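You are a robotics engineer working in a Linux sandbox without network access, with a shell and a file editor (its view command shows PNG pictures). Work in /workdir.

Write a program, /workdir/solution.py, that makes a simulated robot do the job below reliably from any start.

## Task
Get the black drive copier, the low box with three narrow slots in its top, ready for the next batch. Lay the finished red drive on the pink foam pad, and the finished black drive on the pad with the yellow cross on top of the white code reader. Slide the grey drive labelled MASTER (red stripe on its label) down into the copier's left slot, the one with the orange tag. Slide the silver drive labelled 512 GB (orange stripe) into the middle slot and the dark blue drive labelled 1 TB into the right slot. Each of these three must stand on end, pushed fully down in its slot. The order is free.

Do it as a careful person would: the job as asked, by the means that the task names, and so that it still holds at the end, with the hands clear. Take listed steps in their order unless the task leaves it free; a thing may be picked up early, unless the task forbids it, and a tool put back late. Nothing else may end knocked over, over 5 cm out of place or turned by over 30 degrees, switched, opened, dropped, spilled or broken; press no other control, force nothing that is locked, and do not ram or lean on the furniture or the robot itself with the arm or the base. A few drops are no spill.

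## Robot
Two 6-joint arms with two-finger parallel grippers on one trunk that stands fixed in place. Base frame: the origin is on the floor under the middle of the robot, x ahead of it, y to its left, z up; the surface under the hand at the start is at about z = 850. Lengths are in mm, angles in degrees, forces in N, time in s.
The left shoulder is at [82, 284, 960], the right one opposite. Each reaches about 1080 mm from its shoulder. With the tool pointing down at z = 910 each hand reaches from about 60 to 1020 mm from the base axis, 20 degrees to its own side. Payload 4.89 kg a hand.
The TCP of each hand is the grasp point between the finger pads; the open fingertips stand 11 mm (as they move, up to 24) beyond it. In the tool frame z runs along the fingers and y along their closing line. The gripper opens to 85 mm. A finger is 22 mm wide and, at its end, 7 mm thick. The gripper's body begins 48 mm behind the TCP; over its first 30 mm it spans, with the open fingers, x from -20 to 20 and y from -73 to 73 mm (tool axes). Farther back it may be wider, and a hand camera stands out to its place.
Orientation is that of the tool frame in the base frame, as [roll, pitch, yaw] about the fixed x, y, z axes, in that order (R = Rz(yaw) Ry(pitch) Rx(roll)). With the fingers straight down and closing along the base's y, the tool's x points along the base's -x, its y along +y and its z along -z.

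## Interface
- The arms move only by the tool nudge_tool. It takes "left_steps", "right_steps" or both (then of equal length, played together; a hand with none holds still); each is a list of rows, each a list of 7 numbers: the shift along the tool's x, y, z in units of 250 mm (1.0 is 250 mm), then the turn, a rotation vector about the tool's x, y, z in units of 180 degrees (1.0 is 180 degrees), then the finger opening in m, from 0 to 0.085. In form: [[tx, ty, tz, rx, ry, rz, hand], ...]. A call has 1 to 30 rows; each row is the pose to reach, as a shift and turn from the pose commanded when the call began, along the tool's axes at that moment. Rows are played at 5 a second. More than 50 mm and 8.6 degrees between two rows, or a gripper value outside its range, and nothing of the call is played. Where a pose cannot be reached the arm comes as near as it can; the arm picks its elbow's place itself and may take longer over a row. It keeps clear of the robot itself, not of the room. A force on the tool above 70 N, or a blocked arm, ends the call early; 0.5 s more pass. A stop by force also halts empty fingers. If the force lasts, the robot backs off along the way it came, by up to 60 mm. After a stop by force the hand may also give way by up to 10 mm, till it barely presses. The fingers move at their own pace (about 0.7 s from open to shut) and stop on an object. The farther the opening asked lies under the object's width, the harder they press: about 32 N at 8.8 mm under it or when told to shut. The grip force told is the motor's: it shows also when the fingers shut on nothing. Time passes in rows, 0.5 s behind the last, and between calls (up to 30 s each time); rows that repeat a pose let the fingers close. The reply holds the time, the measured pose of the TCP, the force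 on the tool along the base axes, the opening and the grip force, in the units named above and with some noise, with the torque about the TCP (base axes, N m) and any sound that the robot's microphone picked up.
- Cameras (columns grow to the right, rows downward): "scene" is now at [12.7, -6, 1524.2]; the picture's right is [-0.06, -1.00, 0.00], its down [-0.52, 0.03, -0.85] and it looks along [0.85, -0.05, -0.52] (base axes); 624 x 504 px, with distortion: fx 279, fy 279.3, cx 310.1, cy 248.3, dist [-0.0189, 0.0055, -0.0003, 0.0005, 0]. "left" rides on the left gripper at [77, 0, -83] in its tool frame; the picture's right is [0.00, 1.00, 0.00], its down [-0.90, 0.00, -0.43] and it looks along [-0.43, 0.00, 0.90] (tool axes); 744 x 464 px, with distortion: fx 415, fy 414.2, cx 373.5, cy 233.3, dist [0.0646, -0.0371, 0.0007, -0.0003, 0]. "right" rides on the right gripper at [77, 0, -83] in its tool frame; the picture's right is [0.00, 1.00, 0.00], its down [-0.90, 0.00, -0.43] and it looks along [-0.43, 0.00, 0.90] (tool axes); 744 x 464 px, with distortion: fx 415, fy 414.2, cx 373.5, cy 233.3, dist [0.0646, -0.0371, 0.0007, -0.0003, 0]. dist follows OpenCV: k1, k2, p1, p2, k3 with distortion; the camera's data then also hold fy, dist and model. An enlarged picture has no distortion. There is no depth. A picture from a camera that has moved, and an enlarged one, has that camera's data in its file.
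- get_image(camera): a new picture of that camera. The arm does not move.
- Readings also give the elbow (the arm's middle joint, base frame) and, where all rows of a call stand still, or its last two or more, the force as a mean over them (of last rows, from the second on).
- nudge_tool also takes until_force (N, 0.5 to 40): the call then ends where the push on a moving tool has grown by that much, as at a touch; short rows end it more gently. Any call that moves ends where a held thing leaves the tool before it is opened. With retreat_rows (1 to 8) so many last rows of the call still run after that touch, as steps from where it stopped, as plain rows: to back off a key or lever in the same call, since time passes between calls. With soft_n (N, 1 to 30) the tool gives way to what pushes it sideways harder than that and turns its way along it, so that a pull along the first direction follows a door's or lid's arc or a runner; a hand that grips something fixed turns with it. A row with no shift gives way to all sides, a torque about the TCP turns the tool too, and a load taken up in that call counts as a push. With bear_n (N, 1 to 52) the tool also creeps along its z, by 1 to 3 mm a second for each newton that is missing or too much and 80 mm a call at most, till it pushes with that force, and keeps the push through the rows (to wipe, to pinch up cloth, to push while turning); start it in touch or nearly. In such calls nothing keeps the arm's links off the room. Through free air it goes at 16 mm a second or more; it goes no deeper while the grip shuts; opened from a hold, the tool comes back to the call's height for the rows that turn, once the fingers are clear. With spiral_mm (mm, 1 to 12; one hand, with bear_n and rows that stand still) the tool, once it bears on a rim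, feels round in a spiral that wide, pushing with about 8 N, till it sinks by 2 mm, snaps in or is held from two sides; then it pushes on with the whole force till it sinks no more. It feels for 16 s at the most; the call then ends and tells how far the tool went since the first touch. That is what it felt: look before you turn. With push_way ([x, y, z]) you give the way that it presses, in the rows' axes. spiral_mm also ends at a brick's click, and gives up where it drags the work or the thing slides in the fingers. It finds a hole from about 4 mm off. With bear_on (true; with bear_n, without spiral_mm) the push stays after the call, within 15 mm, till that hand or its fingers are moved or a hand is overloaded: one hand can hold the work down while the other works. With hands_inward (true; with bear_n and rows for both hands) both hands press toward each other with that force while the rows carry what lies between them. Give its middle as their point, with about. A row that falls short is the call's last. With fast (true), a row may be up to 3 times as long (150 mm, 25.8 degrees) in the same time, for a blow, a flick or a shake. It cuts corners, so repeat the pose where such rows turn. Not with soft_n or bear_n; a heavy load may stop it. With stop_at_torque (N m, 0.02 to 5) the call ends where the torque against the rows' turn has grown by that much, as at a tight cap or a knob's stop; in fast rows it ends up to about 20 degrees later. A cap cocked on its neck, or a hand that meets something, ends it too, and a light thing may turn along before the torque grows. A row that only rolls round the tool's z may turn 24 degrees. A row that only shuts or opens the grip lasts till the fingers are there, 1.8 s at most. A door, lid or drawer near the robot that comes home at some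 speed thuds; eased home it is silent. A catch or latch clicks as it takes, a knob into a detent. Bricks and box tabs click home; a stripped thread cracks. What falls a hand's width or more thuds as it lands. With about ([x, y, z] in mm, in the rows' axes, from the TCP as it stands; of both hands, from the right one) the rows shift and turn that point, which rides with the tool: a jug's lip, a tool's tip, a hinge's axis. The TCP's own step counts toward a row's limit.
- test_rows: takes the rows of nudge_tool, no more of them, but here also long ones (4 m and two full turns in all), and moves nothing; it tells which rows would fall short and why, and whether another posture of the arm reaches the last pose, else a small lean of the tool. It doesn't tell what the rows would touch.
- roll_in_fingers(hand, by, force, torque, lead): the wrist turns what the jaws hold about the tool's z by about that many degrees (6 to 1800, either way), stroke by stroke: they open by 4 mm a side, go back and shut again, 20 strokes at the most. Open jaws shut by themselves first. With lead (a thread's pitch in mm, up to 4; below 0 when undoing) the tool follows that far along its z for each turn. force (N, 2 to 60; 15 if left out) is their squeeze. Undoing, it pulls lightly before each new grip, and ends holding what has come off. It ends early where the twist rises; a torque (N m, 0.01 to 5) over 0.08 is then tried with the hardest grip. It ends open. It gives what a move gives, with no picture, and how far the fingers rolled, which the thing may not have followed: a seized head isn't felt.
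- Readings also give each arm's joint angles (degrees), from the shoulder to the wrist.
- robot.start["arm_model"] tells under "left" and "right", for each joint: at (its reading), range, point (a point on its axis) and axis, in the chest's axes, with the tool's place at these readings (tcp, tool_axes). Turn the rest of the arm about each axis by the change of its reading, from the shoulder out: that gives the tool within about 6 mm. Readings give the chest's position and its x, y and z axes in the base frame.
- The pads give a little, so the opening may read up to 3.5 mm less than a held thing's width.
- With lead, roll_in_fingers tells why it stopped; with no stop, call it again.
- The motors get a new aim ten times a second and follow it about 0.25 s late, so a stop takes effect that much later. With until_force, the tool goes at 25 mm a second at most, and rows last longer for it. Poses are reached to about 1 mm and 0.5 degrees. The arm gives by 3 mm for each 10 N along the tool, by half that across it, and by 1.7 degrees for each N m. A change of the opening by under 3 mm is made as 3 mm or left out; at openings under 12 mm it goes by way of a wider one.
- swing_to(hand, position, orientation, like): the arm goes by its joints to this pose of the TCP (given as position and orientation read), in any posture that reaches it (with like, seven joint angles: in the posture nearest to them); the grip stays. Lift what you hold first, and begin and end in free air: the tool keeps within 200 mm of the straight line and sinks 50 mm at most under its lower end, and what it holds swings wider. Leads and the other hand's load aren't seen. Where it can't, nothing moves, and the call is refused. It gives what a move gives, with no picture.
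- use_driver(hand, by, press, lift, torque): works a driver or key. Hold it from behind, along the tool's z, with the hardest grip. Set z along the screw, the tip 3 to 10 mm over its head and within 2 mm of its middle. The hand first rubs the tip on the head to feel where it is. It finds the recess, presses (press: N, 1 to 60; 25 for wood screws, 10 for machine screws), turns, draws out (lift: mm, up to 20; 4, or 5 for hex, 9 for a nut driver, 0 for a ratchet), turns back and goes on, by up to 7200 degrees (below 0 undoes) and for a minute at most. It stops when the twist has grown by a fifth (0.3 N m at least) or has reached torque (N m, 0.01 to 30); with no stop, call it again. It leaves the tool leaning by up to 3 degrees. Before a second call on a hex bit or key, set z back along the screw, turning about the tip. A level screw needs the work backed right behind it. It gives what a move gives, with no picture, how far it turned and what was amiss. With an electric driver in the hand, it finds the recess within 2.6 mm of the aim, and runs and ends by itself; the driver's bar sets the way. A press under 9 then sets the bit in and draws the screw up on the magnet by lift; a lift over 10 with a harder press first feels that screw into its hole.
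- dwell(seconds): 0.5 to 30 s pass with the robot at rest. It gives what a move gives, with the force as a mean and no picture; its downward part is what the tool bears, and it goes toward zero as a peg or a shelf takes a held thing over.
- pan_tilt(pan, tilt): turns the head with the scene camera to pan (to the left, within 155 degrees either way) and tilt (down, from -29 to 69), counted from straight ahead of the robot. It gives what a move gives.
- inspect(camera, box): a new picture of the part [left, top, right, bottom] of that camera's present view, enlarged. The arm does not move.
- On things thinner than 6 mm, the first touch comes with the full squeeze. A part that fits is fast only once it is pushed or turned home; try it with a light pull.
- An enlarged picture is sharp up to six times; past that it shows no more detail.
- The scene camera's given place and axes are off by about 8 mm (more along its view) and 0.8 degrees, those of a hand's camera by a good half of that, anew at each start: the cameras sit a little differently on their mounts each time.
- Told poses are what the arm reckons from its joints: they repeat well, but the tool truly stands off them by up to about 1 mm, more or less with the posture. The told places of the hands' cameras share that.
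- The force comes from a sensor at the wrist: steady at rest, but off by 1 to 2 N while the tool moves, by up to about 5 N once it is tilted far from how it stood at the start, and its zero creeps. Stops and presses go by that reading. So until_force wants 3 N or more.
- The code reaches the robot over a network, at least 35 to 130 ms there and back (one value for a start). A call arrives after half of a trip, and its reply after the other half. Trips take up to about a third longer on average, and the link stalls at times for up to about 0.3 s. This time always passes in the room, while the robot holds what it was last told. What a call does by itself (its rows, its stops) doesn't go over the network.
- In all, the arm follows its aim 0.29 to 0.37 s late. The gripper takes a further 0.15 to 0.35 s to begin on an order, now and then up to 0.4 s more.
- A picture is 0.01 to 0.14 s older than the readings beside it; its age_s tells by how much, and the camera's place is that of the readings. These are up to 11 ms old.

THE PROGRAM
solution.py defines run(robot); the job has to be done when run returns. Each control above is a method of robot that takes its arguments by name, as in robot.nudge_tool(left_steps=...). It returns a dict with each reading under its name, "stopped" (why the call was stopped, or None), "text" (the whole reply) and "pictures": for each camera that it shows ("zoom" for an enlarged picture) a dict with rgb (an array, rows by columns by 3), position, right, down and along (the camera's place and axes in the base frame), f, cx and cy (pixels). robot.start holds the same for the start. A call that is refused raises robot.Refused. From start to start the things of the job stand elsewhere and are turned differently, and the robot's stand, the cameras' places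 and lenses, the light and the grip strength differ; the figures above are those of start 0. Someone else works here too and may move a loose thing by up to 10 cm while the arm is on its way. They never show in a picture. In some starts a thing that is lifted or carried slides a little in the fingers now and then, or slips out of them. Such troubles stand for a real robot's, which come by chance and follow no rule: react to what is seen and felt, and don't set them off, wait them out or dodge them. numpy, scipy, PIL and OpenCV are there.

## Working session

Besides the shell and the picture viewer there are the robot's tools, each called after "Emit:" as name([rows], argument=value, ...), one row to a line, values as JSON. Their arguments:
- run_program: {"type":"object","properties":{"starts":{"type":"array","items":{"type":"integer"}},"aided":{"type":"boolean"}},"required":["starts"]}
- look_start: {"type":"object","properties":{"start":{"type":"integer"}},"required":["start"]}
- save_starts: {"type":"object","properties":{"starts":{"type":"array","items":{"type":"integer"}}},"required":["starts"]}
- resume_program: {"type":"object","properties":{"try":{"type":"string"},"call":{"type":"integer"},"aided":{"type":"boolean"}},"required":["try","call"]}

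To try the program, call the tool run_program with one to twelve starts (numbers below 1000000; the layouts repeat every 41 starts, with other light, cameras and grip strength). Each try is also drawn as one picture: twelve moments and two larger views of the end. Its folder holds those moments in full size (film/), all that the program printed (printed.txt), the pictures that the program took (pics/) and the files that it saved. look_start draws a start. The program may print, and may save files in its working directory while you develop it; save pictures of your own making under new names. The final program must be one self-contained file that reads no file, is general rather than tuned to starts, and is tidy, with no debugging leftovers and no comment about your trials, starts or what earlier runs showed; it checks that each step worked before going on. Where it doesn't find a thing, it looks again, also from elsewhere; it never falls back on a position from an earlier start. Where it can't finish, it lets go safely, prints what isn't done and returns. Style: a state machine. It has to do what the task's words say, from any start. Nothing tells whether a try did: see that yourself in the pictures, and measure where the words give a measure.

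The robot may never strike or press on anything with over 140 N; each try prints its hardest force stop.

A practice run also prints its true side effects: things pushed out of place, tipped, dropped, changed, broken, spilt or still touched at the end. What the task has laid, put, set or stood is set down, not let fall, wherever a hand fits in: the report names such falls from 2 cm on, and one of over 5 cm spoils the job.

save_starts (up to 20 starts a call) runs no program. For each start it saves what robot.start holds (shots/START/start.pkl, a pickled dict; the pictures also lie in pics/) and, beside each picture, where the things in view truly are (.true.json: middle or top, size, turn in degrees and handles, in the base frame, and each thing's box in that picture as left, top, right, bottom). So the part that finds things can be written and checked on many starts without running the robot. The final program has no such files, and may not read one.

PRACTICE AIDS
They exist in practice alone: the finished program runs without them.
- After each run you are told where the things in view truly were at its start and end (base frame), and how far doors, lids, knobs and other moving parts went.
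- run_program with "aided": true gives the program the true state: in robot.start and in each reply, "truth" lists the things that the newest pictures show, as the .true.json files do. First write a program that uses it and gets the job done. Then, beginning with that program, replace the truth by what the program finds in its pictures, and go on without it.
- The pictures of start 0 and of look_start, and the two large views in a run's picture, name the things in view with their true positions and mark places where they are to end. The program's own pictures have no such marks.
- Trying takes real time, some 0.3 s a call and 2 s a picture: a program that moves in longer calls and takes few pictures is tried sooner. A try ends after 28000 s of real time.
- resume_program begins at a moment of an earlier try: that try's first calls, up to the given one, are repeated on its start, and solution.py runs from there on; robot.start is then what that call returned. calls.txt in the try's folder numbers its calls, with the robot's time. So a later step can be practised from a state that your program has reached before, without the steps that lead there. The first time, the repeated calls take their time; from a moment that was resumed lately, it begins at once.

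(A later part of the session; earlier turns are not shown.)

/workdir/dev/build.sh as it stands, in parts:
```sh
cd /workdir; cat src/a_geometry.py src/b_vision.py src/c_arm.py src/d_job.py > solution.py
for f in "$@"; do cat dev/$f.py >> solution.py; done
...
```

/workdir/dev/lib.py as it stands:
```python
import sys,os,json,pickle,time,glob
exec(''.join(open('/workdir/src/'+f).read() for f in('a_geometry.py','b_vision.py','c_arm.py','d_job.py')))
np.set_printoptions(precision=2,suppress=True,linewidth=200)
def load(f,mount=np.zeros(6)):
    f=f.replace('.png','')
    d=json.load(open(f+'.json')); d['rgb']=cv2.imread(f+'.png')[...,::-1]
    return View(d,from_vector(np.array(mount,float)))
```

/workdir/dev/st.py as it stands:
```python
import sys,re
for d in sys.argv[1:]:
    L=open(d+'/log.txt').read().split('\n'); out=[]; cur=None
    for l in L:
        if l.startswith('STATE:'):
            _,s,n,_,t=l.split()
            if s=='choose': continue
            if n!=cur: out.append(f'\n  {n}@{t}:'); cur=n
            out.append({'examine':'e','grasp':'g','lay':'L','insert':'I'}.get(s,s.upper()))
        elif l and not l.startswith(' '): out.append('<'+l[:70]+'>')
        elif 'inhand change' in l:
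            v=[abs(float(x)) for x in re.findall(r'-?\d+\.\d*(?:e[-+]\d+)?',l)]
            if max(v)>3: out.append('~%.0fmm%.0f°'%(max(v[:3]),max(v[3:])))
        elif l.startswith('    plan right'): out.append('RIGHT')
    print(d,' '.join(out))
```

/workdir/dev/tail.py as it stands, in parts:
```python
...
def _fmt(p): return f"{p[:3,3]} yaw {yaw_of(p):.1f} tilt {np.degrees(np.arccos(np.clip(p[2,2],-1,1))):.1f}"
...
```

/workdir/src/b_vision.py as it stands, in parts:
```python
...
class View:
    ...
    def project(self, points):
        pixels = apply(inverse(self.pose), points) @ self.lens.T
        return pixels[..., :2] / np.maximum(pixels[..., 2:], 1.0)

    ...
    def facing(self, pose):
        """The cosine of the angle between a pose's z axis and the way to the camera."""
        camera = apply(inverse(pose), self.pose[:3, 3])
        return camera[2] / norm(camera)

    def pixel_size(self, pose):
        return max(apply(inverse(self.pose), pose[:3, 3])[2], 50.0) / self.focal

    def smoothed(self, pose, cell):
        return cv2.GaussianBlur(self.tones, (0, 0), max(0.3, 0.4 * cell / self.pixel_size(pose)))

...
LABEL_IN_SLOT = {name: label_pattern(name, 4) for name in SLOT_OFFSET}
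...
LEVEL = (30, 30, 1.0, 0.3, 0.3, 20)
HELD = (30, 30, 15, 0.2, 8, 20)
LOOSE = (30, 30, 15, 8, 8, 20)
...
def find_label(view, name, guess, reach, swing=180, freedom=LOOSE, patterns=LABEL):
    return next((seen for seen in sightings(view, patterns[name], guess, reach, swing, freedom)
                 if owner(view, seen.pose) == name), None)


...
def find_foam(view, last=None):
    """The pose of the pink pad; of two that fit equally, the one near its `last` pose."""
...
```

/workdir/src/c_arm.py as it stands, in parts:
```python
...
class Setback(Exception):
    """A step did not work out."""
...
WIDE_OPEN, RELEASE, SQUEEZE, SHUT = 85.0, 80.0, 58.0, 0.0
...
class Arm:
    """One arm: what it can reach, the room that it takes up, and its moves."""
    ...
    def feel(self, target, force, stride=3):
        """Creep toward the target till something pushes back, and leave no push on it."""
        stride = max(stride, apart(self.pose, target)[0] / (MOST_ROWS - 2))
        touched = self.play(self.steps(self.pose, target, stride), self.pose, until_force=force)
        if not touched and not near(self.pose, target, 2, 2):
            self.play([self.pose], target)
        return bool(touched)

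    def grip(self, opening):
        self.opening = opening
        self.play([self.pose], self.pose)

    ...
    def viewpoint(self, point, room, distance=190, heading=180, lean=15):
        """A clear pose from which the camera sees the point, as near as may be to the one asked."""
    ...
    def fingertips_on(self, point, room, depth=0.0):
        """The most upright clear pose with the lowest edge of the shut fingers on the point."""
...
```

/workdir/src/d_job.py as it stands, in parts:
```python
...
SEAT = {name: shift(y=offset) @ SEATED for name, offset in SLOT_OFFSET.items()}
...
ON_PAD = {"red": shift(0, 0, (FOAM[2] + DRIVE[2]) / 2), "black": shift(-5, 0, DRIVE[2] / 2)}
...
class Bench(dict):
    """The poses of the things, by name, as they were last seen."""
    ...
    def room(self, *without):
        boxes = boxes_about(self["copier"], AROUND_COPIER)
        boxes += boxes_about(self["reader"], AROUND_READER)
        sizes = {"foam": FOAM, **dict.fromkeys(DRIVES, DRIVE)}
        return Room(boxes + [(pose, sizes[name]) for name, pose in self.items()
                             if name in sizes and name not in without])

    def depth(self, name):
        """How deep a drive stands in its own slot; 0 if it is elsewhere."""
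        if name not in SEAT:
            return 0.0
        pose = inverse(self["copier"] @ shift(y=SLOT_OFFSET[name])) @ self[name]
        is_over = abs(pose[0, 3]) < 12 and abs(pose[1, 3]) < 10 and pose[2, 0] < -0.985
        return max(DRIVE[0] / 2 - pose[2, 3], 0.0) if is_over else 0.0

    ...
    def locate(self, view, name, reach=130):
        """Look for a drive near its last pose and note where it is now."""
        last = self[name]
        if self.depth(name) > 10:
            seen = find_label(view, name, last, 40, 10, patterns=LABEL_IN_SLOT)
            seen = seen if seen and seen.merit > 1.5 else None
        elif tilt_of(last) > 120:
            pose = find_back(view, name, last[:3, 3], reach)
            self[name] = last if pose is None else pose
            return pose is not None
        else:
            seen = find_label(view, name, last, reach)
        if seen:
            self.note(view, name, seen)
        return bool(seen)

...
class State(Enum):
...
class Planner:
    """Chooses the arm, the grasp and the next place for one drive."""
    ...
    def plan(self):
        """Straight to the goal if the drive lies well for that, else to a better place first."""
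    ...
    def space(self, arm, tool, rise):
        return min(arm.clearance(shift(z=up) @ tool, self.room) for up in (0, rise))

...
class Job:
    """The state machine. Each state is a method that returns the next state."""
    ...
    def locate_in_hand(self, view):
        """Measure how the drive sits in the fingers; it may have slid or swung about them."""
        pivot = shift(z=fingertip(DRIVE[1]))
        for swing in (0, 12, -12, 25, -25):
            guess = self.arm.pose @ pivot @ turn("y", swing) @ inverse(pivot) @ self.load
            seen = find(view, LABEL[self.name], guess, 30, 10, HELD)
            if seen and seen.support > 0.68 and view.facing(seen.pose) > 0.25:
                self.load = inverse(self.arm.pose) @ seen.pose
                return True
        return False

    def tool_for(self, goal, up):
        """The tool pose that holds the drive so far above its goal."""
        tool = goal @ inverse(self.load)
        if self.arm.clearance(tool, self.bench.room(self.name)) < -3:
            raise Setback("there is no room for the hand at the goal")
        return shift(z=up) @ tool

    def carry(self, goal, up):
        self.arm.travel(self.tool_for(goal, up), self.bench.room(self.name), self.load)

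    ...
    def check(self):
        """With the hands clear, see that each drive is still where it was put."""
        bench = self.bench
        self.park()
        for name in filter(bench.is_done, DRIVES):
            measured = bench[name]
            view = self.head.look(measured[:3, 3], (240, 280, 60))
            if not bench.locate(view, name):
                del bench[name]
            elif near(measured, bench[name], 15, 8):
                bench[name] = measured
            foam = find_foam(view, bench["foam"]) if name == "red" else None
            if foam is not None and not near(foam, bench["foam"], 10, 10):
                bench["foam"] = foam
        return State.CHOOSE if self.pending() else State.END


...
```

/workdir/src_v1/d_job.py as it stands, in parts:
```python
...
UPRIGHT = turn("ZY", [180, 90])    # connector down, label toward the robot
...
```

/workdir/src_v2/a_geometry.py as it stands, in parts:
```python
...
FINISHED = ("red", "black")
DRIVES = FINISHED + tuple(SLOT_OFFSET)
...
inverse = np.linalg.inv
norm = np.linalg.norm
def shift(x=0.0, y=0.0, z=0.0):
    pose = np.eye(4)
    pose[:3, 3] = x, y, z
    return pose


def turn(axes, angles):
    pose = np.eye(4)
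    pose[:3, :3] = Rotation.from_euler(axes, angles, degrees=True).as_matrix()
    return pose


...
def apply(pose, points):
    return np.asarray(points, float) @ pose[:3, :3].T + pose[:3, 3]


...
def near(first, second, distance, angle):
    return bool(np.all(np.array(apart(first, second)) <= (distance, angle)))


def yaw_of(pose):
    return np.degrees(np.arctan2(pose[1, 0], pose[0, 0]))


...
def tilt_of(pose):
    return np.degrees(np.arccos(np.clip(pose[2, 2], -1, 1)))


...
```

```bash
cd /workdir && python3 - <<'E'
p='src/d_job.py'; s=open(p).read()
def sub(a,b,new):
    global s
    i=s.index(a); j=s.index(b,i); s=s[:i]+new+s[j:]
def rep(a,b):
    global s
    assert s.count(a)==1,(a,s.count(a)); s=s.replace(a,b)
sub('        if self.depth(name) > 10:','        elif tilt_of(last) > 120','''        if name in SEAT and near(last, self["copier"] @ SEAT[name], 30, 15):
            seen = find_label(view, name, self["copier"] @ SEAT[name], 40, 10, IN_SLOT,
                              LABEL_IN_SLOT)
            seen = seen if seen and seen.merit > 1.5 else None
''')
sub('            if not bench.locate(view, name):\n                del bench[name]','            foam = find_foam(view, bench["foam"])','''            if bench.locate(view, name) and view.offset(measured, bench[name]) < 8:
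                bench[name] = measured
            else:
                del bench[name]
''')
rep('''            if seen and seen.support > 0.68 and view.facing(seen.pose) > 0.25:''','''            if seen and seen.support > (0.68 if view.facing(seen.pose) > 0.3 else 0.85):''')
open(p,'w').write(s)
p='src/b_vision.py'; s=open(p).read()
rep('HELD = (30,','IN_SLOT = (30, 10, 3, 1, 2, 2)\nHELD = (30,')
rep('''    def smoothed(self''','''    def offset(self, first, second):
        """The distance between two poses across the line of sight."""
        pixels = self.project([first[:3, 3], second[:3, 3]])
        return norm(pixels[0] - pixels[1]) * self.pixel_size(first)

    def smoothed(self''')
open(p,'w').write(s)
E
grep -h -A12 "STATE: check" runs/015_*/log.txt | grep label | cut -c1-130
cat > dev/fault.py <<'E'


# ======== development fault injection
_FAULTS = {}
_ins = Job.insert
def _insert(s):
    f = _FAULTS.get(s.name)
    if not f: return _ins(s)
    pose, touch = f.pop(0)
    print('FAULT drop', s.name, _fmt(pose))
    goal = s.bench['copier'] @ pose
    s.carry(goal, 15)
    if touch: s.arm.feel(s.tool_for(goal, -10), 4)
    s.arm.grip(WIDE_OPEN)
    s.arm.opening = SQUEEZE
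    raise Setback('injected')
Job.insert = _insert
_run = run
def run(robot):
    k = round(robot.start['pictures']['scene']['f'] * 10)
    print('key', k)
    _FAULTS.update(_CASES.get(k, {}))
    if _FAULTS.get('right'):
        _pl = Planner.__init__
        def _init(s, bench, name, view, arms, failed): _pl(s, bench, name, view, arms[::-1] if name in _FAULTS['right'] else arms, failed)
        Planner.__init__ = _init
    _run(robot)
def _up(x, y, z, lean, yaw=0): return shift(x, y, z) @ turn('ZY', [yaw, lean]) @ shift(z=50) @ UPRIGHT
_CASES = {
 2790: dict(silver=[(_up(-300, 100, -80, -14), True)], blue=[(_up(-300, 60, -80, -14, 35), True)], master=[(_up(-280, 160, -80, -14, -30), True)]),
 3278: dict(silver=[(_up(-140, 100, -10, 30), False)], blue=[(_up(-50, -60, 10, 8), False)], master=[(_up(-75, 120, 10, 15), False)], right=['black']),
 3342: dict(silver=[(_up(-120, 60, 0, 20), False)], blue=[(_up(-180, -40, -20, 35), False)], master=[(_up(-22, 110, 10, 0), False)], right=['black', 'red']),
}
E
sh dev/build.sh tail fault
```

```text
    label red [644.7 -12.8 877.2] yaw -0.6 tilt 0.9 like 0.97 sup 0.90 err [ 2.7  0.2 -2.8] tyaw -1.0 ttilt 0
    label black [ 650.  -321.1  915.9] yaw -2.5 tilt 0.3 like 0.96 sup 1.00 err [ 0.   1.9 -1.1] tyaw -2.0 ttilt 0
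    label silver [840.8  83.1 939.2] yaw 3.2 tilt 90.9 like 0.88 sup 1.00 err [ 0.8  0.1 -0.8] tyaw -2.0 ttilt 90
    label blue [839.5 -26.9 937.5] yaw -2.4 tilt 90.9 like 0.95 sup 1.00 err [ 3.5  0.1 -2.5] tyaw 177.0 ttilt 90
    label master [861.1 196.8 932.5] yaw 13.1 tilt 97.0 like 0.94 sup 0.96 err [17.1  3.8 -7.5] tyaw -2.0 ttilt 90
    label red [644.4 -12.8 877.4] yaw -0.6 tilt 0.9 like 0.97 sup 0.93 err [ 2.4  0.2 -2.6] tyaw -1.0 ttilt 0
    label black [ 648.  -320.1  917.8] yaw -2.5 tilt 0.5 like 0.96 sup 1.00 err [-2.   2.9  0.8] tyaw -2.0 ttilt 0
    label silver [840.2  83.  939.4] yaw 1.5 tilt 90.6 like 0.88 sup 1.00 err [ 0.2  0.  -0.6] tyaw -2.0 ttilt 90
    label blue [839.5 -26.9 937.5] yaw -3.9 tilt 90.9 like 0.95 sup 1.00 err [ 3.5  0.1 -2.5] tyaw 177.0 ttilt 90
    label master [850.5 194.2 936.8] yaw 9.7 tilt 92.8 like 0.94 sup 0.93 err [ 6.5  1.2 -3.2] tyaw -2.0 ttilt 90
    label red [604.4 -90.7 878.3] yaw -2.2 tilt 0.6 like 0.97 sup 1.00 err [ 0.4 -0.7 -1.7] tyaw -2.0 ttilt 0
    label black [ 601.1 -400.8  914.9] yaw -95.2 tilt 0.4 like 0.96 sup 1.00 err [ 1.1 -0.8 -2.1] tyaw -95.0 ttilt 0
    label silver [809.6  -1.1 938.8] yaw 3.5 tilt 92.2 like 0.90 sup 1.00 err [ 2.6 -0.1 -1.2] tyaw -5.0 ttilt 90
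    label blue [ 795.9 -111.6  939.9] yaw 169.4 tilt 88.3 like 0.95 sup 1.00 err [-2.1 -0.6 -0.1] tyaw -5.0 ttilt 90
    label master [822.4 108.7 936.9] yaw 5.3 tilt 92.7 like 0.93 sup 0.93 err [ 6.4  0.7 -3.1] tyaw 175.0 ttilt 90
    label red [608.8  20.  879.8] yaw 8.3 tilt 0.3 like 0.97 sup 1.00 err [-0.2  0.  -0.2] tyaw 8.0 ttilt 0
    label black [ 663.3 -287.   915.7] yaw -85.2 tilt 0.1 like 0.96 sup 1.00 err [ 1.3 -0.  -1.3] tyaw -85.0 ttilt 0
    label silver [794.6 144.1 939. ] yaw 16.6 tilt 92.3 like 0.89 sup 1.00 err [ 1.6  1.1 -1. ] tyaw -54.0 ttilt 90
    label blue [800.8  37.  939.8] yaw 175.2 tilt 89.0 like 0.95 sup 1.00 err [-1.2  1.  -0.2] tyaw -139.0 ttilt 90
    label master [786.1 255.6 938.3] yaw 25.4 tilt 93.3 like 0.94 sup 1.00 err [ 4.1  2.6 -1.7] tyaw -173.0 ttilt 89
    label red [605.4  11.5 878.5] yaw 1.7 tilt 0.4 like 0.97 sup 1.00 err [-0.6 -0.5 -1.5] tyaw 2.0 ttilt 0
    label black [ 623.3 -298.7  914.3] yaw -0.8 tilt 0.2 like 0.96 sup 1.00 err [ 0.3 -1.7 -2.7] tyaw -1.0 ttilt 0
    label silver [801.2 114.6 939.5] yaw 169.9 tilt 89.6 like 0.88 sup 1.00 err [-0.8 -1.4 -0.5] tyaw -1.0 ttilt 90
    label blue [801.5   5.1 938.2] yaw 158.2 tilt 89.7 like 0.96 sup 1.00 err [ 0.5 -0.9 -1.8] tyaw 180.0 ttilt 90
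    label master [809.6 226.6 935.8] yaw 19.5 tilt 91.9 like 0.94 sup 1.00 err [ 6.6  1.6 -4.2] tyaw 95.0 ttilt 90
    label red [659.1 -71.8 879. ] yaw 0.3 tilt 0.5 like 0.97 sup 1.00 err [ 0.1  0.2 -1. ] tyaw 0.0 ttilt 0
    label black [ 666.9 -380.8  915.1] yaw -92.8 tilt 0.4 like 0.95 sup 1.00 err [-0.1  0.2 -1.9] tyaw -93.0 ttilt 0
    label silver [860.3  25.3 937.6] yaw -0.7 tilt 92.4 like 0.90 sup 1.00 err [ 4.3  0.3 -2.4] tyaw 178.0 ttilt 90
    label blue [852.5 -84.9 939.3] yaw 1.3 tilt 91.0 like 0.96 sup 1.00 err [ 0.5  0.1 -0.7] tyaw 178.0 ttilt 90
    label master [870.9 136.8 936.2] yaw 11.1 tilt 95.9 like 0.93 sup 0.96 err [ 9.9  1.8 -3.8] tyaw 174.0 ttilt 90
    label red [623.   10.  877.7] yaw 7.7 tilt 0.7 like 0.97 sup 1.00 err [-0.   0.  -2.3] tyaw 8.0 ttilt 0
    label black [ 670.3 -295.1  911.8] yaw -85.3 tilt 0.7 like 0.96 sup 1.00 err [ 0.3 -1.1 -5.2] tyaw -85.0 ttilt 0
    label silver [810.9 132.  939.5] yaw 20.5 tilt 93.0 like 0.89 sup 1.00 err [ 0.9  0.  -0.5] tyaw 5.0 ttilt 90
    label blue [817.6  23.3 938.9] yaw 61.4 tilt 90.4 like 0.96 sup 1.00 err [-1.4 -0.7 -1.1] tyaw 2.0 ttilt 91
    label master [801.4 241.9 938.3] yaw 148.8 tilt 89.5 like 0.93 sup 0.93 err [ 1.4 -0.1 -1.7] tyaw -179.0 ttilt 90
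1527 solution.py
```

Emit:
run_program(starts=[0,12,15], aided=true)

```text
start 0: the program ran to its end; ended at 459 s after 255 calls; force stops 0; side effects: none; picture: runs/016_start0/film.png
truly, at the start (base frame, mm): solid-state drive middle [863.0, 73.0, 935.0], turned -90.0 degrees; antistatic foam pad middle [668.0, -30.0, 863.0]; solid-state drive middle [863.0, -37.0, 935.0], turned -90.0 degrees; code reader pad top [685.0, -341.0, 912.0], turned -90.0 degrees; solid-state drive middle [611.0, 315.0, 855.0], turned 135.0 degrees; solid-state drive middle [669.0, 195.0, 855.0], turned -1.0 degrees; solid-state drive middle [627.0, 83.0, 855.0], turned 151.0 degrees; cleanroom wiper middle [677.0, 459.0, 853.0], its own corners [[621.0, 510.0, 851.0], [619.0, 505.0, 851.0], [624.0, 503.0, 852.0], [631.0, 507.0, 854.0]], 30% lying open; solvent dispenser middle [780.0, 314.0, 894.0], turned -90.0 degrees; desiccator door middle [880.0, 496.0, 1114.0], turned to 0.0 degrees (shut 0.0, open 105.0); desiccator nitrogen valve middle [847.0, 365.0, 900.0], turned to -0.0 degrees (shut 0.0, open 90.0); memory card middle [642.0, 575.0, 852.0], turned -80.0 degrees; antistatic brush middle [801.0, 470.0, 857.0], turned -87.0 degrees; flash drive middle [697.0, 564.0, 855.0], turned -98.0 degrees; desiccator power switch middle [883.0, 467.0, 896.0], turned to 7.0 degrees (shut -7.0, open 7.0); drive copier mode dial middle [760.0, 107.0, 891.0], turned to -60.0 degrees (shut -60.0, open 60.0)
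truly, at the end (base frame, mm): solid-state drive middle [668.0, -30.0, 880.0], turned 2.0 degrees; antistatic foam pad middle [668.0, -31.0, 863.0]; solid-state drive middle [686.0, -340.0, 917.0], turned -1.0 degrees; code reader pad top [685.0, -341.0, 912.0], turned -90.0 degrees; solid-state drive middle [864.0, 183.0, 940.0], turned -2.0 degrees; drive copier source slot top [864.0, 183.0, 890.0], turned -90.0 degrees; solid-state drive middle [863.0, 73.0, 940.0], turned 0.0 degrees; drive copier middle slot top [863.0, 73.0, 890.0], turned -90.0 degrees; solid-state drive middle [863.0, -37.0, 940.0], turned 156.0 degrees; code reader scan button middle [609.0, -372.0, 886.0], slid to -0.0 (shut 0.0, open 2.0); memory card middle [642.0, 575.0, 852.0], turned -80.0 degrees
truly, parts that move: desiccator door turns from 0 (shut) to 105 (open) degrees: 0 at the start, 0 to 0 on the way, 0 at the end; desiccator nitrogen valve turns from 0 (shut) to 90 (open) degrees: -0 at the start, -0 to -0 on the way, -0 at the end; desiccator power switch turns from -7 (shut) to 7 (open) degrees: 7 at the start, 7 to 7 on the way, 7 at the end; drive copier mode dial turns from -60 (shut) to 60 (open) degrees: -60 at the start, -60 to -60 on the way, -60 at the end; code reader scan button slides from 0 (shut) to 2 (open) mm: -0 at the start, -0 to -0 on the way, -0 at the end; drive copier start button slides from 0 (shut) to 2 (open) mm: -0 at the start, -0 to -0 on the way, -0 at the end; drive copier stop button slides from 0 (shut) to 2 (open) mm: -0 at the start, -0 to -0 on the way, -0 at the end; drive copier power switch turns from -7 (shut) to 7 (open) degrees: 7 at the start, 7 to 7 on the way, 7 at the end
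key 2790
FAULT drop silver [-312.1  100.   -31.5] yaw 0.0 tilt 104.0
INSERT (silver): injected
RECOVER (silver): the drive left the fingers
LAY (blue): the drive left the fingers
FAULT drop blue [-309.9   53.1  -31.5] yaw 35.0 tilt 104.0
INSERT (blue): the drive left the fingers
FAULT drop master [-290.5  166.   -31.5] yaw -30.0 tilt 104.0
INSERT (master): injected
RECOVER (master): the drive left the fingers
All five drives are in place.

start 12: the program ran to its end; ended at 478 s after 286 calls; force stops 0; side effects: none; picture: runs/016_start12/film.png
truly, at the start (base frame, mm): solid-state drive middle [823.0, 116.0, 935.0], turned -87.0 degrees; antistatic foam pad middle [633.0, 3.0, 863.0]; solid-state drive middle [828.0, 6.0, 935.0], turned -87.0 degrees; code reader pad top [666.0, -306.0, 912.0], turned -87.0 degrees; solid-state drive middle [628.0, 349.0, 855.0], turned -61.0 degrees; solid-state drive middle [623.0, 227.0, 855.0], turned 2.0 degrees; solid-state drive middle [608.0, 114.0, 855.0], turned 14.0 degrees; pen middle [662.0, -101.0, 855.0], turned -1.0 degrees; drive copier power switch middle [731.0, -34.0, 885.0], turned to 7.0 degrees (shut -7.0, open 7.0); drive copier stop button middle [730.0, 39.0, 896.0], slid to -0.0 (shut 0.0, open 2.0); solvent dispenser middle [727.0, 352.0, 894.0], turned -87.0 degrees; code reader scan button middle [592.0, -341.0, 886.0], slid to -0.0 (shut 0.0, open 2.0); cleanroom wiper middle [617.0, 492.0, 853.0], its own corners [[558.0, 540.0, 851.0], [557.0, 535.0, 851.0], [562.0, 533.0, 852.0], [568.0, 537.0, 854.0]], 30% lying open; drive copier start button middle [728.0, 81.0, 896.0], slid to -0.0 (shut 0.0, open 2.0); drive copier mode dial middle [717.0, 145.0, 891.0],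 turned to -60.0 degrees (shut -60.0, open 60.0); desiccator nitrogen valve middle [792.0, 406.0, 900.0], turned to -0.0 degrees (shut 0.0, open 90.0)
truly, at the end (base frame, mm): solid-state drive middle [634.0, 3.0, 880.0], turned 5.0 degrees; antistatic foam pad middle [633.0, 3.0, 863.0]; solid-state drive middle [665.0, -304.0, 917.0], turned 2.0 degrees; code reader pad top [666.0, -306.0, 912.0], turned -87.0 degrees; solid-state drive middle [818.0, 226.0, 940.0], turned -178.0 degrees; drive copier source slot top [818.0, 226.0, 890.0], turned -87.0 degrees; solid-state drive middle [822.0, 116.0, 940.0], turned 2.0 degrees; drive copier middle slot top [823.0, 116.0, 890.0], turned -87.0 degrees; solid-state drive middle [828.0, 6.0, 940.0], turned -105.0 degrees; code reader scan button middle [592.0, -341.0, 886.0], slid to -0.0 (shut 0.0, open 2.0); cleanroom wiper middle [617.0, 492.0, 853.0], its own corners [[558.0, 540.0, 851.0], [557.0, 535.0, 851.0], [562.0, 533.0, 852.0], [568.0, 537.0, 854.0]], 30% lying open; memory card middle [576.0, 606.0, 852.0], turned -77.0 degrees
truly, parts that move: drive copier power switch turns from -7 (shut) to 7 (open) degrees: 7 at the start, 7 to 7 on the way, 7 at the end; drive copier stop button slides from 0 (shut) to 2 (open) mm: -0 at the start, -0 to -0 on the way, -0 at the end; code reader scan button slides from 0 (shut) to 2 (open) mm: -0 at the start, -0 to -0 on the way, -0 at the end; drive copier start button slides from 0 (shut) to 2 (open) mm: -0 at the start, -0 to -0 on the way, -0 at the end; drive copier mode dial turns from -60 (shut) to 60 (open) degrees: -60 at the start, -60 to -60 on the way, -60 at the end; desiccator nitrogen valve turns from 0 (shut) to 90 (open) degrees: -0 at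 the start, -0 to -0 on the way, -0 at the end; desiccator power switch turns from -7 (shut) to 7 (open) degrees: 7 at the start, 7 to 7 on the way, 7 at the end; test bench cards drawer slides from 0 (shut) to 380 (open) mm: 0 at the start, 0 to 0 on the way, 0 at the end
key 3278
FAULT drop silver [-115.   100.    33.3] yaw 180.0 tilt 60.0
INSERT (silver): injected
RECOVER (silver): the drive left the fingers
FAULT drop blue [-43.  -60.   59.5] yaw 180.0 tilt 82.0
INSERT (blue): injected
RECOVER (blue): the drive left the fingers
FAULT drop master [-62.1 120.   58.3] yaw 180.0 tilt 75.0
INSERT (master): injected
RECOVER (master): the drive left the fingers
All five drives are in place.

start 15: the program ran to its end; ended at 468 s after 290 calls; force stops 0; side effects: none; picture: runs/016_start15/film.png
truly, at the start (base frame, mm): solid-state drive middle [844.0, 202.0, 935.0], turned -84.0 degrees; antistatic foam pad middle [660.0, 78.0, 863.0]; solid-state drive middle [855.0, 92.0, 935.0], turned -84.0 degrees; code reader pad top [710.0, -229.0, 912.0], turned -84.0 degrees; solid-state drive middle [631.0, 434.0, 855.0], turned -15.0 degrees; solid-state drive middle [601.0, 302.0, 855.0], turned -169.0 degrees; solid-state drive middle [600.0, 180.0, 855.0], turned 130.0 degrees; code reader scan button middle [638.0, -268.0, 886.0], slid to -0.0 (shut 0.0, open 2.0); pen middle [695.0, -24.0, 855.0], turned 2.0 degrees; drive copier power switch middle [761.0, 47.0, 885.0], turned to 7.0 degrees (shut -7.0, open 7.0); drive copier stop button middle [756.0, 120.0, 896.0], slid to -0.0 (shut 0.0, open 2.0); solvent dispenser middle [736.0, 432.0, 894.0], turned -84.0 degrees; cleanroom wiper middle [618.0, 566.0, 853.0], its own corners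 [[557.0, 611.0, 851.0], [556.0, 605.0, 851.0], [561.0, 604.0, 852.0], [567.0, 608.0, 854.0]], 30% lying open; desiccator door middle [816.0, 624.0, 1114.0], turned to 0.0 degrees (shut 0.0, open 105.0); drive copier start button middle [752.0, 161.0, 896.0], slid to -0.0 (shut 0.0, open 2.0); desiccator nitrogen valve middle [797.0, 490.0, 900.0], turned to -0.0 degrees (shut 0.0, open 90.0)
truly, at the end (base frame, mm): solid-state drive middle [658.0, 77.0, 880.0], turned 9.0 degrees; antistatic foam pad middle [660.0, 77.0, 863.0]; solid-state drive middle [709.0, -229.0, 917.0], turned 5.0 degrees; code reader pad top [710.0, -229.0, 912.0], turned -84.0 degrees; solid-state drive middle [834.0, 311.0, 940.0], turned -175.0 degrees; drive copier source slot top [833.0, 311.0, 890.0], turned -84.0 degrees; solid-state drive middle [844.0, 201.0, 940.0], turned 6.0 degrees; drive copier middle slot top [844.0, 202.0, 890.0], turned -84.0 degrees; solid-state drive middle [856.0, 93.0, 940.0], turned -174.0 degrees; cleanroom wiper middle [618.0, 566.0, 853.0], its own corners [[557.0, 611.0, 851.0], [556.0, 605.0, 851.0], [561.0, 604.0, 852.0], [567.0, 608.0, 854.0]], 30% lying open; code reader scan button middle [638.0, -268.0, 886.0], slid to -0.0 (shut 0.0, open 2.0)
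truly, parts that move: code reader scan button slides from 0 (shut) to 2 (open) mm: -0 at the start, -0 to -0 on the way, -0 at the end; drive copier power switch turns from -7 (shut) to 7 (open) degrees: 7 at the start, 7 to 7 on the way, 7 at the end; drive copier stop button slides from 0 (shut) to 2 (open) mm: -0 at the start, -0 to -0 on the way, -0 at the end; desiccator door turns from 0 (shut) to 105 (open) degrees: 0 at the start, 0 to 0 on the way, 0 at the end; drive copier start button slides from 0 (shut) to 2 (open) mm: -0 at the start, -0 to -0 on the way, -0 at the end; desiccator nitrogen valve turns from 0 (shut) to 90 (open) degrees: -0 at the start, -0 to -0 on the way, -0 at the end; drive copier mode dial turns from -60 (shut) to 60 (open) degrees: -60 at the start, -60 to -59.9 on the way, -59.9 at the end; test bench cards drawer slides from 0 (shut) to 380 (open) mm: 0 at the start, 0 to 0 on the way, 0 at the end
key 3342
FAULT drop silver [-102.9   60.    47. ] yaw 180.0 tilt 70.0
INSERT (silver): injected
RECOVER (silver): the drive left the fingers
FAULT drop blue [-151.3  -40.    21. ] yaw 180.0 tilt 55.0
INSERT (blue): injected
RECOVER (blue): the drive left the fingers
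FAULT drop master [-22. 110.  60.] yaw 180.0 tilt 90.0
INSERT (master): injected
All five drives are in place.
```

```bash
cd /workdir && python3 dev/st.py runs/016_* | sed 's/<FAULT[^>]*>/FAULT/; s/<INSERT[^>]*injected>//; s/<RECOVER[^>]*>//'; for d in runs/016_*; do echo $d; awk '/FAULT/{f=1} f&&/STATE: examine/{g=1;f=0} g&&/(label|back|plan)/{print; n++} g&&/plan|STATE: (drag|search|choose)/{g=0}' $d/log.txt | cut -c1-150; done; grep -h "back " runs/016_*/log.txt | cut -c1-130
```

```text
runs/016_start0 
  None@0: SURVEY 
  red@30.0: e g L 
  black@65.3: e g L 
  silver@97.1: e g L e g FAULT  RECOVER  RECOVER SEARCH e g L e g ~15mm3° I PRESS 
  blue@232.8: e g L <LAY (blue): the drive left the fingers> RECOVER SEARCH e g FAULT <INSERT (blue): the drive left the fingers> RECOVER SEARCH e g I ~6mm1° PRESS 
  master@343.7: e g FAULT  RECOVER  RECOVER SEARCH e g L e g I PRESS CHECK <All five drives are in place.>
runs/016_start12 
  None@0: SURVEY 
  red@29.8: e g L 
  black@61.4: e g L 
  silver@90.9: e g L e g FAULT  RECOVER  RECOVER SEARCH e g L e g I PRESS 
  blue@220.6: e g L e g FAULT  RECOVER  RECOVER SEARCH e g L e g I PRESS 
  master@348.2: e g L e g FAULT  RECOVER  RECOVER SEARCH e g L e g I PRESS CHECK <All five drives are in place.>
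runs/016_start15 
  None@0: SURVEY 
  red@29.3: e g L 
  black@62.0: e g ~4mm0° L ~4mm0° 
  silver@91.5: e g L e g FAULT  RECOVER  RECOVER SEARCH e g L e g I PRESS 
  blue@211.1: e g L e g FAULT  RECOVER  RECOVER SEARCH e g L e g I PRESS 
  master@328.7: e g L e g FAULT  RECOVER ~24mm0° L e g L e g I PRESS CHECK <All five drives are in place.>
runs/016_start0
    back [508.9 176.1 854.8] yaw 0.0 tilt 180.0 err [-0.1 -0.9 -0.2] tyaw -1.0 ttilt 180
    plan left [ -20.    -0.   -14.7   -0.  -135.    -0. ] 81 copier [-370.  120.  -30.] yaw 180.0 tilt 90.0 cpu 0.2
    label blue [562.8  76.1 855. ] yaw 162.6 tilt 0.0 like 0.96 sup 1.00 err [-1.2  0.1 -0. ] tyaw 163.0 ttilt 0
    plan left [-20.    0.   14.7  -0.  -45.   -0. ] 81 copier [   0. -110.   10.] yaw 180.0 tilt 90.0 cpu 0.4
    back [538.5 262.8 854.8] yaw -30.0 tilt 180.0 err [-72.5 -52.2 -17.2] tyaw 135.0 ttilt 0
    plan left [ -20.    -0.   -14.7   -0.  -135.    -0. ] 81 copier [-330.  200.  -30.] yaw 180.0 tilt 90.0 cpu 0.2
runs/016_start12
    back [615.3 209.3 854.8] yaw 42.0 tilt 180.0 err [ 7.3 95.3 -0.2] tyaw 14.0 ttilt 0
    label blue [608.5 109.4 854.8] yaw 13.2 tilt 0.3 like 0.97 sup 1.00 err [ 0.5 -4.6 -0.2] tyaw 14.0 ttilt 0
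    plan left [ -20.    -0.   -14.7   -0.  -135.    -0. ] 81 copier [-330.  120.  -30.] yaw 180.0 tilt 90.0 cpu 0.5
    label blue [839.6  37.  934.7] yaw 165.1 tilt 0.0 like 0.94 sup 1.00 err [ 0.6  0.  -0.3] tyaw 165.0 ttilt 0
    plan left [-30.    0.   14.4  -0.   20.    0. ] 81 copier [-330.   -40.   -75.2] yaw 180.0 tilt 0.0 cpu 0.5
    label master [809.8 232.2 935.1] yaw -174.2 tilt 0.3 like 0.95 sup 0.98 err [0.8 0.2 0.1] tyaw -174.0 ttilt 0
    plan left [30.   0.  11.6 -0.   0.   0. ] 81 copier [-330.   120.   -75.2] yaw 180.0 tilt 0.0 cpu 0.5
runs/016_start15
    label silver [632.7 257.7 854.8] yaw 143.1 tilt 0.3 like 0.86 sup 0.93 err [ 0.7  0.7 -0.2] tyaw 143.0 ttilt 0
    plan left [42.   0.  11.6 -0.   0.   0. ] 81 copier [-330.   120.   -75.2] yaw 180.0 tilt 0.0 cpu 0.5
    label blue [661.3 165.4 873.2] yaw -129.8 tilt 18.2 like 0.97 sup 1.00 err [0.3 1.4 0.2] tyaw -130.0 ttilt 18
    plan left [ 0.   0.  11.6 -0.   0.   0. ] 81 copier [-330.     0.   -75.2] yaw 180.0 tilt 0.0 cpu 0.4
    label master [515.7 171.7 854.6] yaw 5.6 tilt 0.3 like 0.89 sup 1.00 err [ 0.7  0.7 -0.4] tyaw 6.0 ttilt 0
    plan left [ 0.   0.  11.6 -0.   0.   0. ] 81 copier [-330.     0.   -75.2] yaw 180.0 tilt 0.0 cpu 0.5
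    back [506.4 173.6 854.8] yaw 0.0 tilt 180.0 err [-2.6 -3.4 -0.2] tyaw -1.0 ttilt 180
    back [506.4 173.6 854.8] yaw 0.0 tilt 180.0 err [-2.6 -3.4 -0.2] tyaw -1.0 ttilt 180
    back [508.9 176.1 854.8] yaw 0.0 tilt 180.0 err [-0.1 -0.9 -0.2] tyaw -1.0 ttilt 180
    back [536.4 264.  854.8] yaw -30.0 tilt 180.0 err [-74.6 -51.  -17.2] tyaw 135.0 ttilt 0
    back [536.4 264.  854.8] yaw -30.0 tilt 180.0 err [-74.6 -51.  -17.2] tyaw 135.0 ttilt 0
    back [538.5 262.8 854.8] yaw -30.0 tilt 180.0 err [-72.5 -52.2 -17.2] tyaw 135.0 ttilt 0
    back [611.8 209.5 854.8] yaw 42.0 tilt 180.0 err [ 3.8 95.5 -0.2] tyaw 14.0 ttilt 0
    back [611.8 209.5 854.8] yaw 42.0 tilt 180.0 err [ 3.8 95.5 -0.2] tyaw 14.0 ttilt 0
    back [615.3 209.3 854.8] yaw 42.0 tilt 180.0 err [ 7.3 95.3 -0.2] tyaw 14.0 ttilt 0
```

```bash
cd /workdir && cat > dev/t_reach.py <<'E'
exec(open('/workdir/dev/lib.py').read())
import types
def layout(n):
    th=json.load(open(f'/workdir/shots/{n}/pics/000_scene.true.json'))['things']
    T=sorted([t for t in th if t['name']=='solid-state drive'],key=lambda t:(t['centre'][2],t['centre'][1]))
    if len(T)<5: return None
    b=Bench(); b.update({k:shift(*t['centre'])@shift(z=-.25)@turn('z',t['yaw']) for k,t in zip(('blue','silver','master','black','red'),T)})
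    C=shift(*T[4]['centre'][:2],930)@turn('z',T[4]['yaw']+90); b['copier']=C; b['reader']=C@shift(-171,-414,-18); b['foam']=C@shift(-195,-105,-67.5)
    return b
mat_share=lambda *a:1.0
if __name__=='__main__':
  for n in range(28):
    b=layout(n)
    if b is None: continue
    r=types.SimpleNamespace(start=pickle.load(open(f'shots/{n}/start.pkl','rb')))
    out=[]
    for name in ('red','black'):
        for h in ('left','right'):
            a=Arm(r,h); P=Planner(b,name,None,[a],[]); p=P.plan()
            out.append(f"{name} {h[0]}: "+('None' if p is None else f"{p.anchor} lean {180-tilt_of(p.grasp):.0f} {P.space(a,b[name]@p.grasp,35):.0f}/{P.space(a,b[p.anchor]@p.place@p.grasp,15):.0f}"))
        b['red']=b['foam']@ON_PAD['red']
    print(n,b['copier'][:2,3],round(yaw_of(b['copier'])),' | '.join(out))
E
python3 dev/t_reach.py
```

```text
0 [863.  73.] 0 red l: foam lean 20 25/40 | red r: foam lean 30 16/37 | black l: reader lean 40 21/18 | black r: copier lean 0 10/37
1 [840.  83.] -2 red l: foam lean 0 34/32 | red r: foam lean 20 19/40 | black l: reader lean 40 26/18 | black r: copier lean 0 14/37
2 [786.  86.] 2 red l: foam lean 0 20/39 | red r: foam lean 20 38/40 | black l: reader lean 45 14/23 | black r: copier lean 0 37/37
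3 [826. 131.] 4 red l: foam lean 0 25/39 | red r: foam lean 30 15/37 | black l: reader lean 40 19/18 | black r: copier lean 0 8/37
4 [792. 143.] 6 red l: foam lean 0 21/39 | red r: foam lean 30 24/37 | black l: reader lean 45 14/23 | black r: copier lean 0 22/37
5 [802. 116.] 0 red l: foam lean 0 33/35 | red r: foam lean 20 25/40 | black l: reader lean 40 26/18 | black r: copier lean 0 24/37
6 [857.  25.] -2 red l: foam lean 20 22/40 | red r: foam lean 20 19/40 | black l: reader lean 45 14/23 | black r: copier lean 0 26/37
7 [803.  17.] -3 red l: foam lean 0 22/39 | red r: foam lean 0 25/30 | black l: reader lean 45 14/23 | black r: copier lean 0 37/37
8 [817. 178.] 5 red l: foam lean 0 32/36 | red r: None | black l: reader lean 40 26/18 | black r: None
9 [809. 132.] 5 red l: foam lean 0 22/39 | red r: foam lean 30 24/37 | black l: reader lean 45 14/23 | black r: copier lean 0 18/37
10 [782. 154.] 6 red l: foam lean 0 23/39 | red r: foam lean 30 19/37 | black l: reader lean 40 18/18 | black r: copier lean 0 26/37
11 [855.  44.] -6 red l: foam lean 20 37/30 | red r: foam lean 20 18/40 | black l: reader lean 40 26/18 | black r: copier lean 0 20/37
12 [823. 116.] 3 red l: foam lean 0 25/39 | red r: foam lean 30 20/37 | black l: reader lean 40 20/18 | black r: copier lean 0 19/37
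13 [813.  -1.] -4 red l: foam lean 0 22/39 | red r: foam lean 0 25/29 | black l: reader lean 45 14/23 | black r: copier lean 0 37/37
14 [783. 213.] 6 red l: foam lean 0 36/35 | red r: None | black l: reader lean 40 26/18 | black r: None
15 [844. 202.] 6 red l: foam lean 0 35/33 | red r: None | black l: reader lean 40 26/18 | black r: None
16 [800.  72.] -2 red l: foam lean 0 30/37 | red r: foam lean 20 38/40 | black l: reader lean 40 25/18 | black r: copier lean 0 35/37
17 [807.  -1.] -5 red l: foam lean 0 25/39 | red r: foam lean 0 33/32 | black l: reader lean 45 14/23 | black r: copier lean 0 37/37
18 [828.  61.] -5 red l: foam lean 0 37/29 | red r: foam lean 20 26/40 | black l: reader lean 40 26/18 | black r: copier lean 0 24/37
19 [803.  42.] -3 red l: foam lean 0 27/39 | red r: foam lean 0 23/33 | black l: reader lean 40 21/18 | black r: copier lean 0 37/37
20 [833.  15.] -6 red l: foam lean 20 31/36 | red r: foam lean 20 38/40 | black l: reader lean 40 26/18 | black r: copier lean 0 36/37
21 [834. -17.] -5 red l: foam lean 20 21/40 | red r: foam lean 0 25/27 | black l: reader lean 45 14/23 | black r: copier lean 0 37/37
22 [802. 166.] 5 red l: foam lean 0 29/39 | red r: foam lean 30 10/37 | black l: reader lean 40 24/18 | black r: None
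23 [834.  16.] -5 red l: foam lean 20 28/38 | red r: foam lean 20 38/40 | black l: reader lean 40 22/18 | black r: copier lean 0 37/37
24 [803.  86.] -3 red l: foam lean 0 36/32 | red r: foam lean 20 27/40 | black l: reader lean 40 26/18 | black r: copier lean 0 27/37
25 [810.   1.] -4 red l: foam lean 0 22/39 | red r: foam lean 0 28/30 | black l: reader lean 45 14/23 | black r: copier lean 0 37/37
26 [780. -26.] -7 red l: foam lean 0 24/39 | red r: foam lean 0 37/35 | black l: reader lean 40 18/18 | black r: reader lean 40 23/18
27 [802. 103.] -1 red l: foam lean 0 33/35 | red r: foam lean 20 30/40 | black l: reader lean 40 26/18 | black r: copier lean 0 26/37
```

```bash
cd /workdir && cat > /tmp/t6.py <<'E'
__name__='x'
exec(open('/workdir/dev/t_reach.py').read())
r=types.SimpleNamespace(start=pickle.load(open(f'shots/0/start.pkl','rb'))); a=Arm(r,'left')
for x,y,yaw in [(x,y,yaw) for x in (740,870,900) for y,yaw in ((-90,-10),(-50,-3),(100,0),(240,2),(280,10))]:
    b=layout(0); T=shift(x,y,930)@turn('z',yaw)@inverse(b['copier'])
    for k in b: b[k]=T@b[k]
    out=[]
    for name in DRIVES:
        o=''
        for i in range(3):
            P=Planner(b,name,None,[a],[]); p=P.plan()
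            if p is None: o+=' None'; break
            o+=f" {P.space(a,b[name]@p.grasp,35):.0f}/{P.space(a,b[p.anchor]@p.place@p.grasp,15):.0f}"
            b[name]=b[p.anchor]@p.place
            if p.anchor!='copier' or p.then is State.INSERT: break
        out.append(name+o)
    print(x,y,yaw,' | '.join(out))
E
python3 /tmp/t6.py
```

```text
740 -90 -10 red 18/39 | black 14/23 | silver 37/29 28/39 | blue 24/37 21/25 | master 37/37 28/25
740 -50 -3 red 22/39 | black 28/38 26/14 | silver 37/32 22/39 | blue 24/37 21/25 | master 27/25
740 100 0 red 26/39 | black 22/18 | silver 37/31 28/39 | blue 24/37 21/25 | master 27/25
740 240 2 red 37/22 | black 28/23 | silver 37/19 28/39 | blue 24/37 21/25 | master 27/25
740 280 10 red 37/35 | black 28/23 | silver 37/37 17/39 | blue 24/37 21/25 | master 27/25
870 -90 -10 red None | black None | silver 37/22 28/30 | blue 28/37 22/25 | master 37/37 28/25
870 -50 -3 red 18/35 | black 11/21 14/9 | silver 37/20 22/39 | blue 24/37 21/25 | master 27/25
870 100 0 red 31/36 | black 26/18 | silver 37/19 28/39 | blue 24/37 21/25 | master 27/25
870 240 2 red 37/39 | black 26/18 | silver 37/21 28/39 | blue 24/37 21/25 | master 27/25
870 280 10 red 37/29 | black 26/18 | silver 37/30 17/39 | blue 24/37 21/25 | master 27/25
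900 -90 -10 red None | black None | silver 37/20 28/30 | blue 28/37 22/25 | master 37/37 28/25
900 -50 -3 red None | black None | silver 37/21 28/30 | blue 28/37 22/25 | master 27/25
900 100 0 red 20/34 | black 26/18 | silver 37/20 28/39 | blue 24/37 21/25 | master 27/25
900 240 2 red 29/39 | black 26/18 | silver 37/29 28/39 | blue 24/37 21/25 | master 27/25
900 280 10 red 37/28 | black 26/18 | silver 37/29 17/39 | blue 24/37 21/25 | master 27/25
```

```bash
cd /workdir && cat > /tmp/t6.py <<'E'
__name__='x'
exec(open('/workdir/dev/t_reach.py').read())
r=types.SimpleNamespace(start=pickle.load(open(f'shots/0/start.pkl','rb'))); a=Arm(r,'left')
for x,y,yaw in [(850,-50,-7),(865,-30,-7),(865,-60,-7),(865,-60,-8),(865,20,-8),(865,60,-8),(870,-90,-10),(900,-90,-10),(900,-50,-3)]:
    b=layout(0); T=shift(x,y,930)@turn('z',yaw)@inverse(b['copier'])
    for k in b: b[k]=T@b[k]
    out=[]
    for name in FINISHED:
        o=''
        for i in range(3):
            try: a.viewpoint(b[name][:3,3],b.room())
            except Setback: o+=' NOVIEW'
            P=Planner(b,name,None,[a],[]); p=P.plan()
            if p is None:
                try: a.fingertips_on(b[name][:3,3],b.room(name))
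                except Setback: o+=' NOTOUCH'
                o+=' drag'; b[name]=shift(*b['copier'][:3,0]*-40)@b[name]; continue
            o+=f" {P.space(a,b[name]@p.grasp,35):.0f}/{P.space(a,b[p.anchor]@p.place@p.grasp,15):.0f}"
            b[name]=b[p.anchor]@p.place
            if p.anchor!='copier' or p.then is State.INSERT: break
        out.append(name+o)
    for name in SEAT:
        b[name]=b['copier']@SEAT[name]
        try: out.append('%.0f'%(180-tilt_of(a.fingertips_on(apply(b[name],[-50,0,0]),b.room(name)))))
        except Setback: out.append('NOPRESS')
    print(x,y,yaw,' | '.join(out))
E
python3 /tmp/t6.py
```

```text
850 -50 -7 red 28/35 | black 14/22 | 30 | 40 | 15
865 -30 -7 red 20/35 | black 10/23 | 30 | 40 | 15
865 -60 -7 red 13/33 | black drag 14/21 | 30 | 40 | 15
865 -60 -8 red 10/33 | black drag 14/22 | 30 | 40 | 15
865 20 -8 red 30/37 | black 24/18 | 15 | 30 | 15
865 60 -8 red 30/22 | black 26/18 | 15 | 30 | 15
870 -90 -10 red drag 27/35 | black drag 14/21 | 30 | 40 | 30
900 -90 -10 red drag 7/31 | black drag drag drag | 40 | 40 | 30
900 -50 -3 red drag 19/37 | black drag drag drag | 30 | 40 | 30
```

```bash
cd /workdir && grep -h -B1 "until_force': 35" runs/015_start{6,17}/log.txt runs/016_start0/log.txt | cut -c1-150; grep -h "until_force': 1[28]}" runs/01[56]_*/log.txt | wc -l;  grep -h "until_force': 22}" runs/01[56]_*/log.txt | wc -l
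```

```text
 #107 t191.5 l n12 [860.8, 24.5, 1016.0] [-179.8, 15.2, -179.9] F[-0.2, -0.5, 0.9] g0.0/23.0 {'until_force': 5} stopped in row 10 (left hand): touch
 #108 t194.2 l n11 [860.4, 24.6, 1015.9] [-179.5, 15.6, -179.8] F[-0.4, -0.6, 3.9] g0.0/23.2 {'until_force': 35} stopped in row 10 (left hand): touch
--
 #165 t293.0 l n12 [849.6, -84.9, 1016.0] [-179.8, 30.0, -179.8] F[-0.3, -0.6, 1.6] g0.0/20.9 {'until_force': 5} stopped in row 10 (left hand): touch
 #166 t295.7 l n11 [850.0, -84.8, 1016.0] [-179.2, 31.8, -179.5] F[-1.1, -0.8, 3.8] g0.0/20.5 {'until_force': 35} stopped in row 11 (left hand): touch
--
 #207 t365.9 l n12 [860.5, 134.8, 1014.1] [-179.9, 0.1, 179.9] F[-0.4, -0.1, 1.2] g0.0/23.2 {'until_force': 5} stopped in row 10 (left hand): touch
 #208 t368.4 l n11 [860.0, 134.9, 1014.1] [-179.8, 0.6, 179.9] F[-0.7, -0.2, 2.3] g0.0/23.4 {'until_force': 35} stopped in row 9 (left hand): touch
--
 #91 t167.5 l n12 [812.6, -1.7, 1016.6] [179.9, 15.0, -179.8] F[0.0, -0.7, 1.2] g0.0/28.7 {'until_force': 5} stopped in row 10 (left hand): touch
 #92 t170.2 l n11 [812.2, -1.5, 1016.6] [-179.8, 15.5, -179.7] F[-0.3, -0.5, 3.0] g0.0/33.9 {'until_force': 35} stopped in row 10 (left hand): touch
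--
 #134 t238.1 l n12 [801.8, -112.1, 1016.7] [-180.0, 14.9, -179.9] F[-0.3, -1.4, 0.5] g0.0/32.0 {'until_force': 5} stopped in row 10 (left hand): touch
 #135 t240.8 l n11 [802.3, -112.1, 1016.7] [-179.8, 15.5, -179.8] F[-0.7, -1.2, 2.6] g0.0/33.8 {'until_force': 35} stopped in row 10 (left hand): touc
--
 #177 t310.4 l n12 [815.7, 107.9, 1014.7] [-180.0, 0.1, -179.9] F[-1.3, -0.2, 1.4] g0.0/32.1 {'until_force': 5} stopped in row 10 (left hand): touch
 #178 t312.9 l n11 [816.7, 108.0, 1014.6] [-179.8, 0.5, -179.9] F[-0.8, -0.6, 4.0] g0.0/34.1 {'until_force': 35} stopped in row 9 (left hand): touch
--
 #127 t227.3 l n12 [863.9, 72.0, 1015.8] [-179.7, 15.0, 180.0] F[0.0, 0.4, 1.3] g0.0/25.5 {'until_force': 5} stopped in row 11 (left hand): touch
 #128 t229.9 l n11 [864.4, 72.0, 1015.7] [-179.9, 15.6, 179.9] F[0.2, -0.1, 3.8] g0.0/22.1 {'until_force': 35} stopped in row 10 (left hand): touch
--
 #184 t337.8 l n12 [858.6, -37.3, 1016.2] [179.9, 29.9, 180.0] F[-0.2, 1.9, 2.2] g0.0/23.6 {'until_force': 5} stopped in row 10 (left hand): touch
 #185 t340.5 l n11 [859.0, -37.2, 1016.0] [-179.8, 30.6, -179.8] F[-1.9, 1.9, 3.6] g0.0/25.4 {'until_force': 35} stopped in row 11 (left hand): touch
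--
 #245 t447.9 l n12 [864.7, 183.4, 1013.6] [-179.8, -0.1, 180.0] F[-0.4, 0.0, 1.6] g0.0/26.1 {'until_force': 5} stopped in row 9 (left hand): touch
 #246 t450.4 l n11 [864.6, 183.4, 1013.5] [-179.8, 0.4, 180.0] F[-0.2, 0.1, 3.8] g0.0/26.2 {'until_force': 35} stopped in row 10 (left hand): touch
27
27
```

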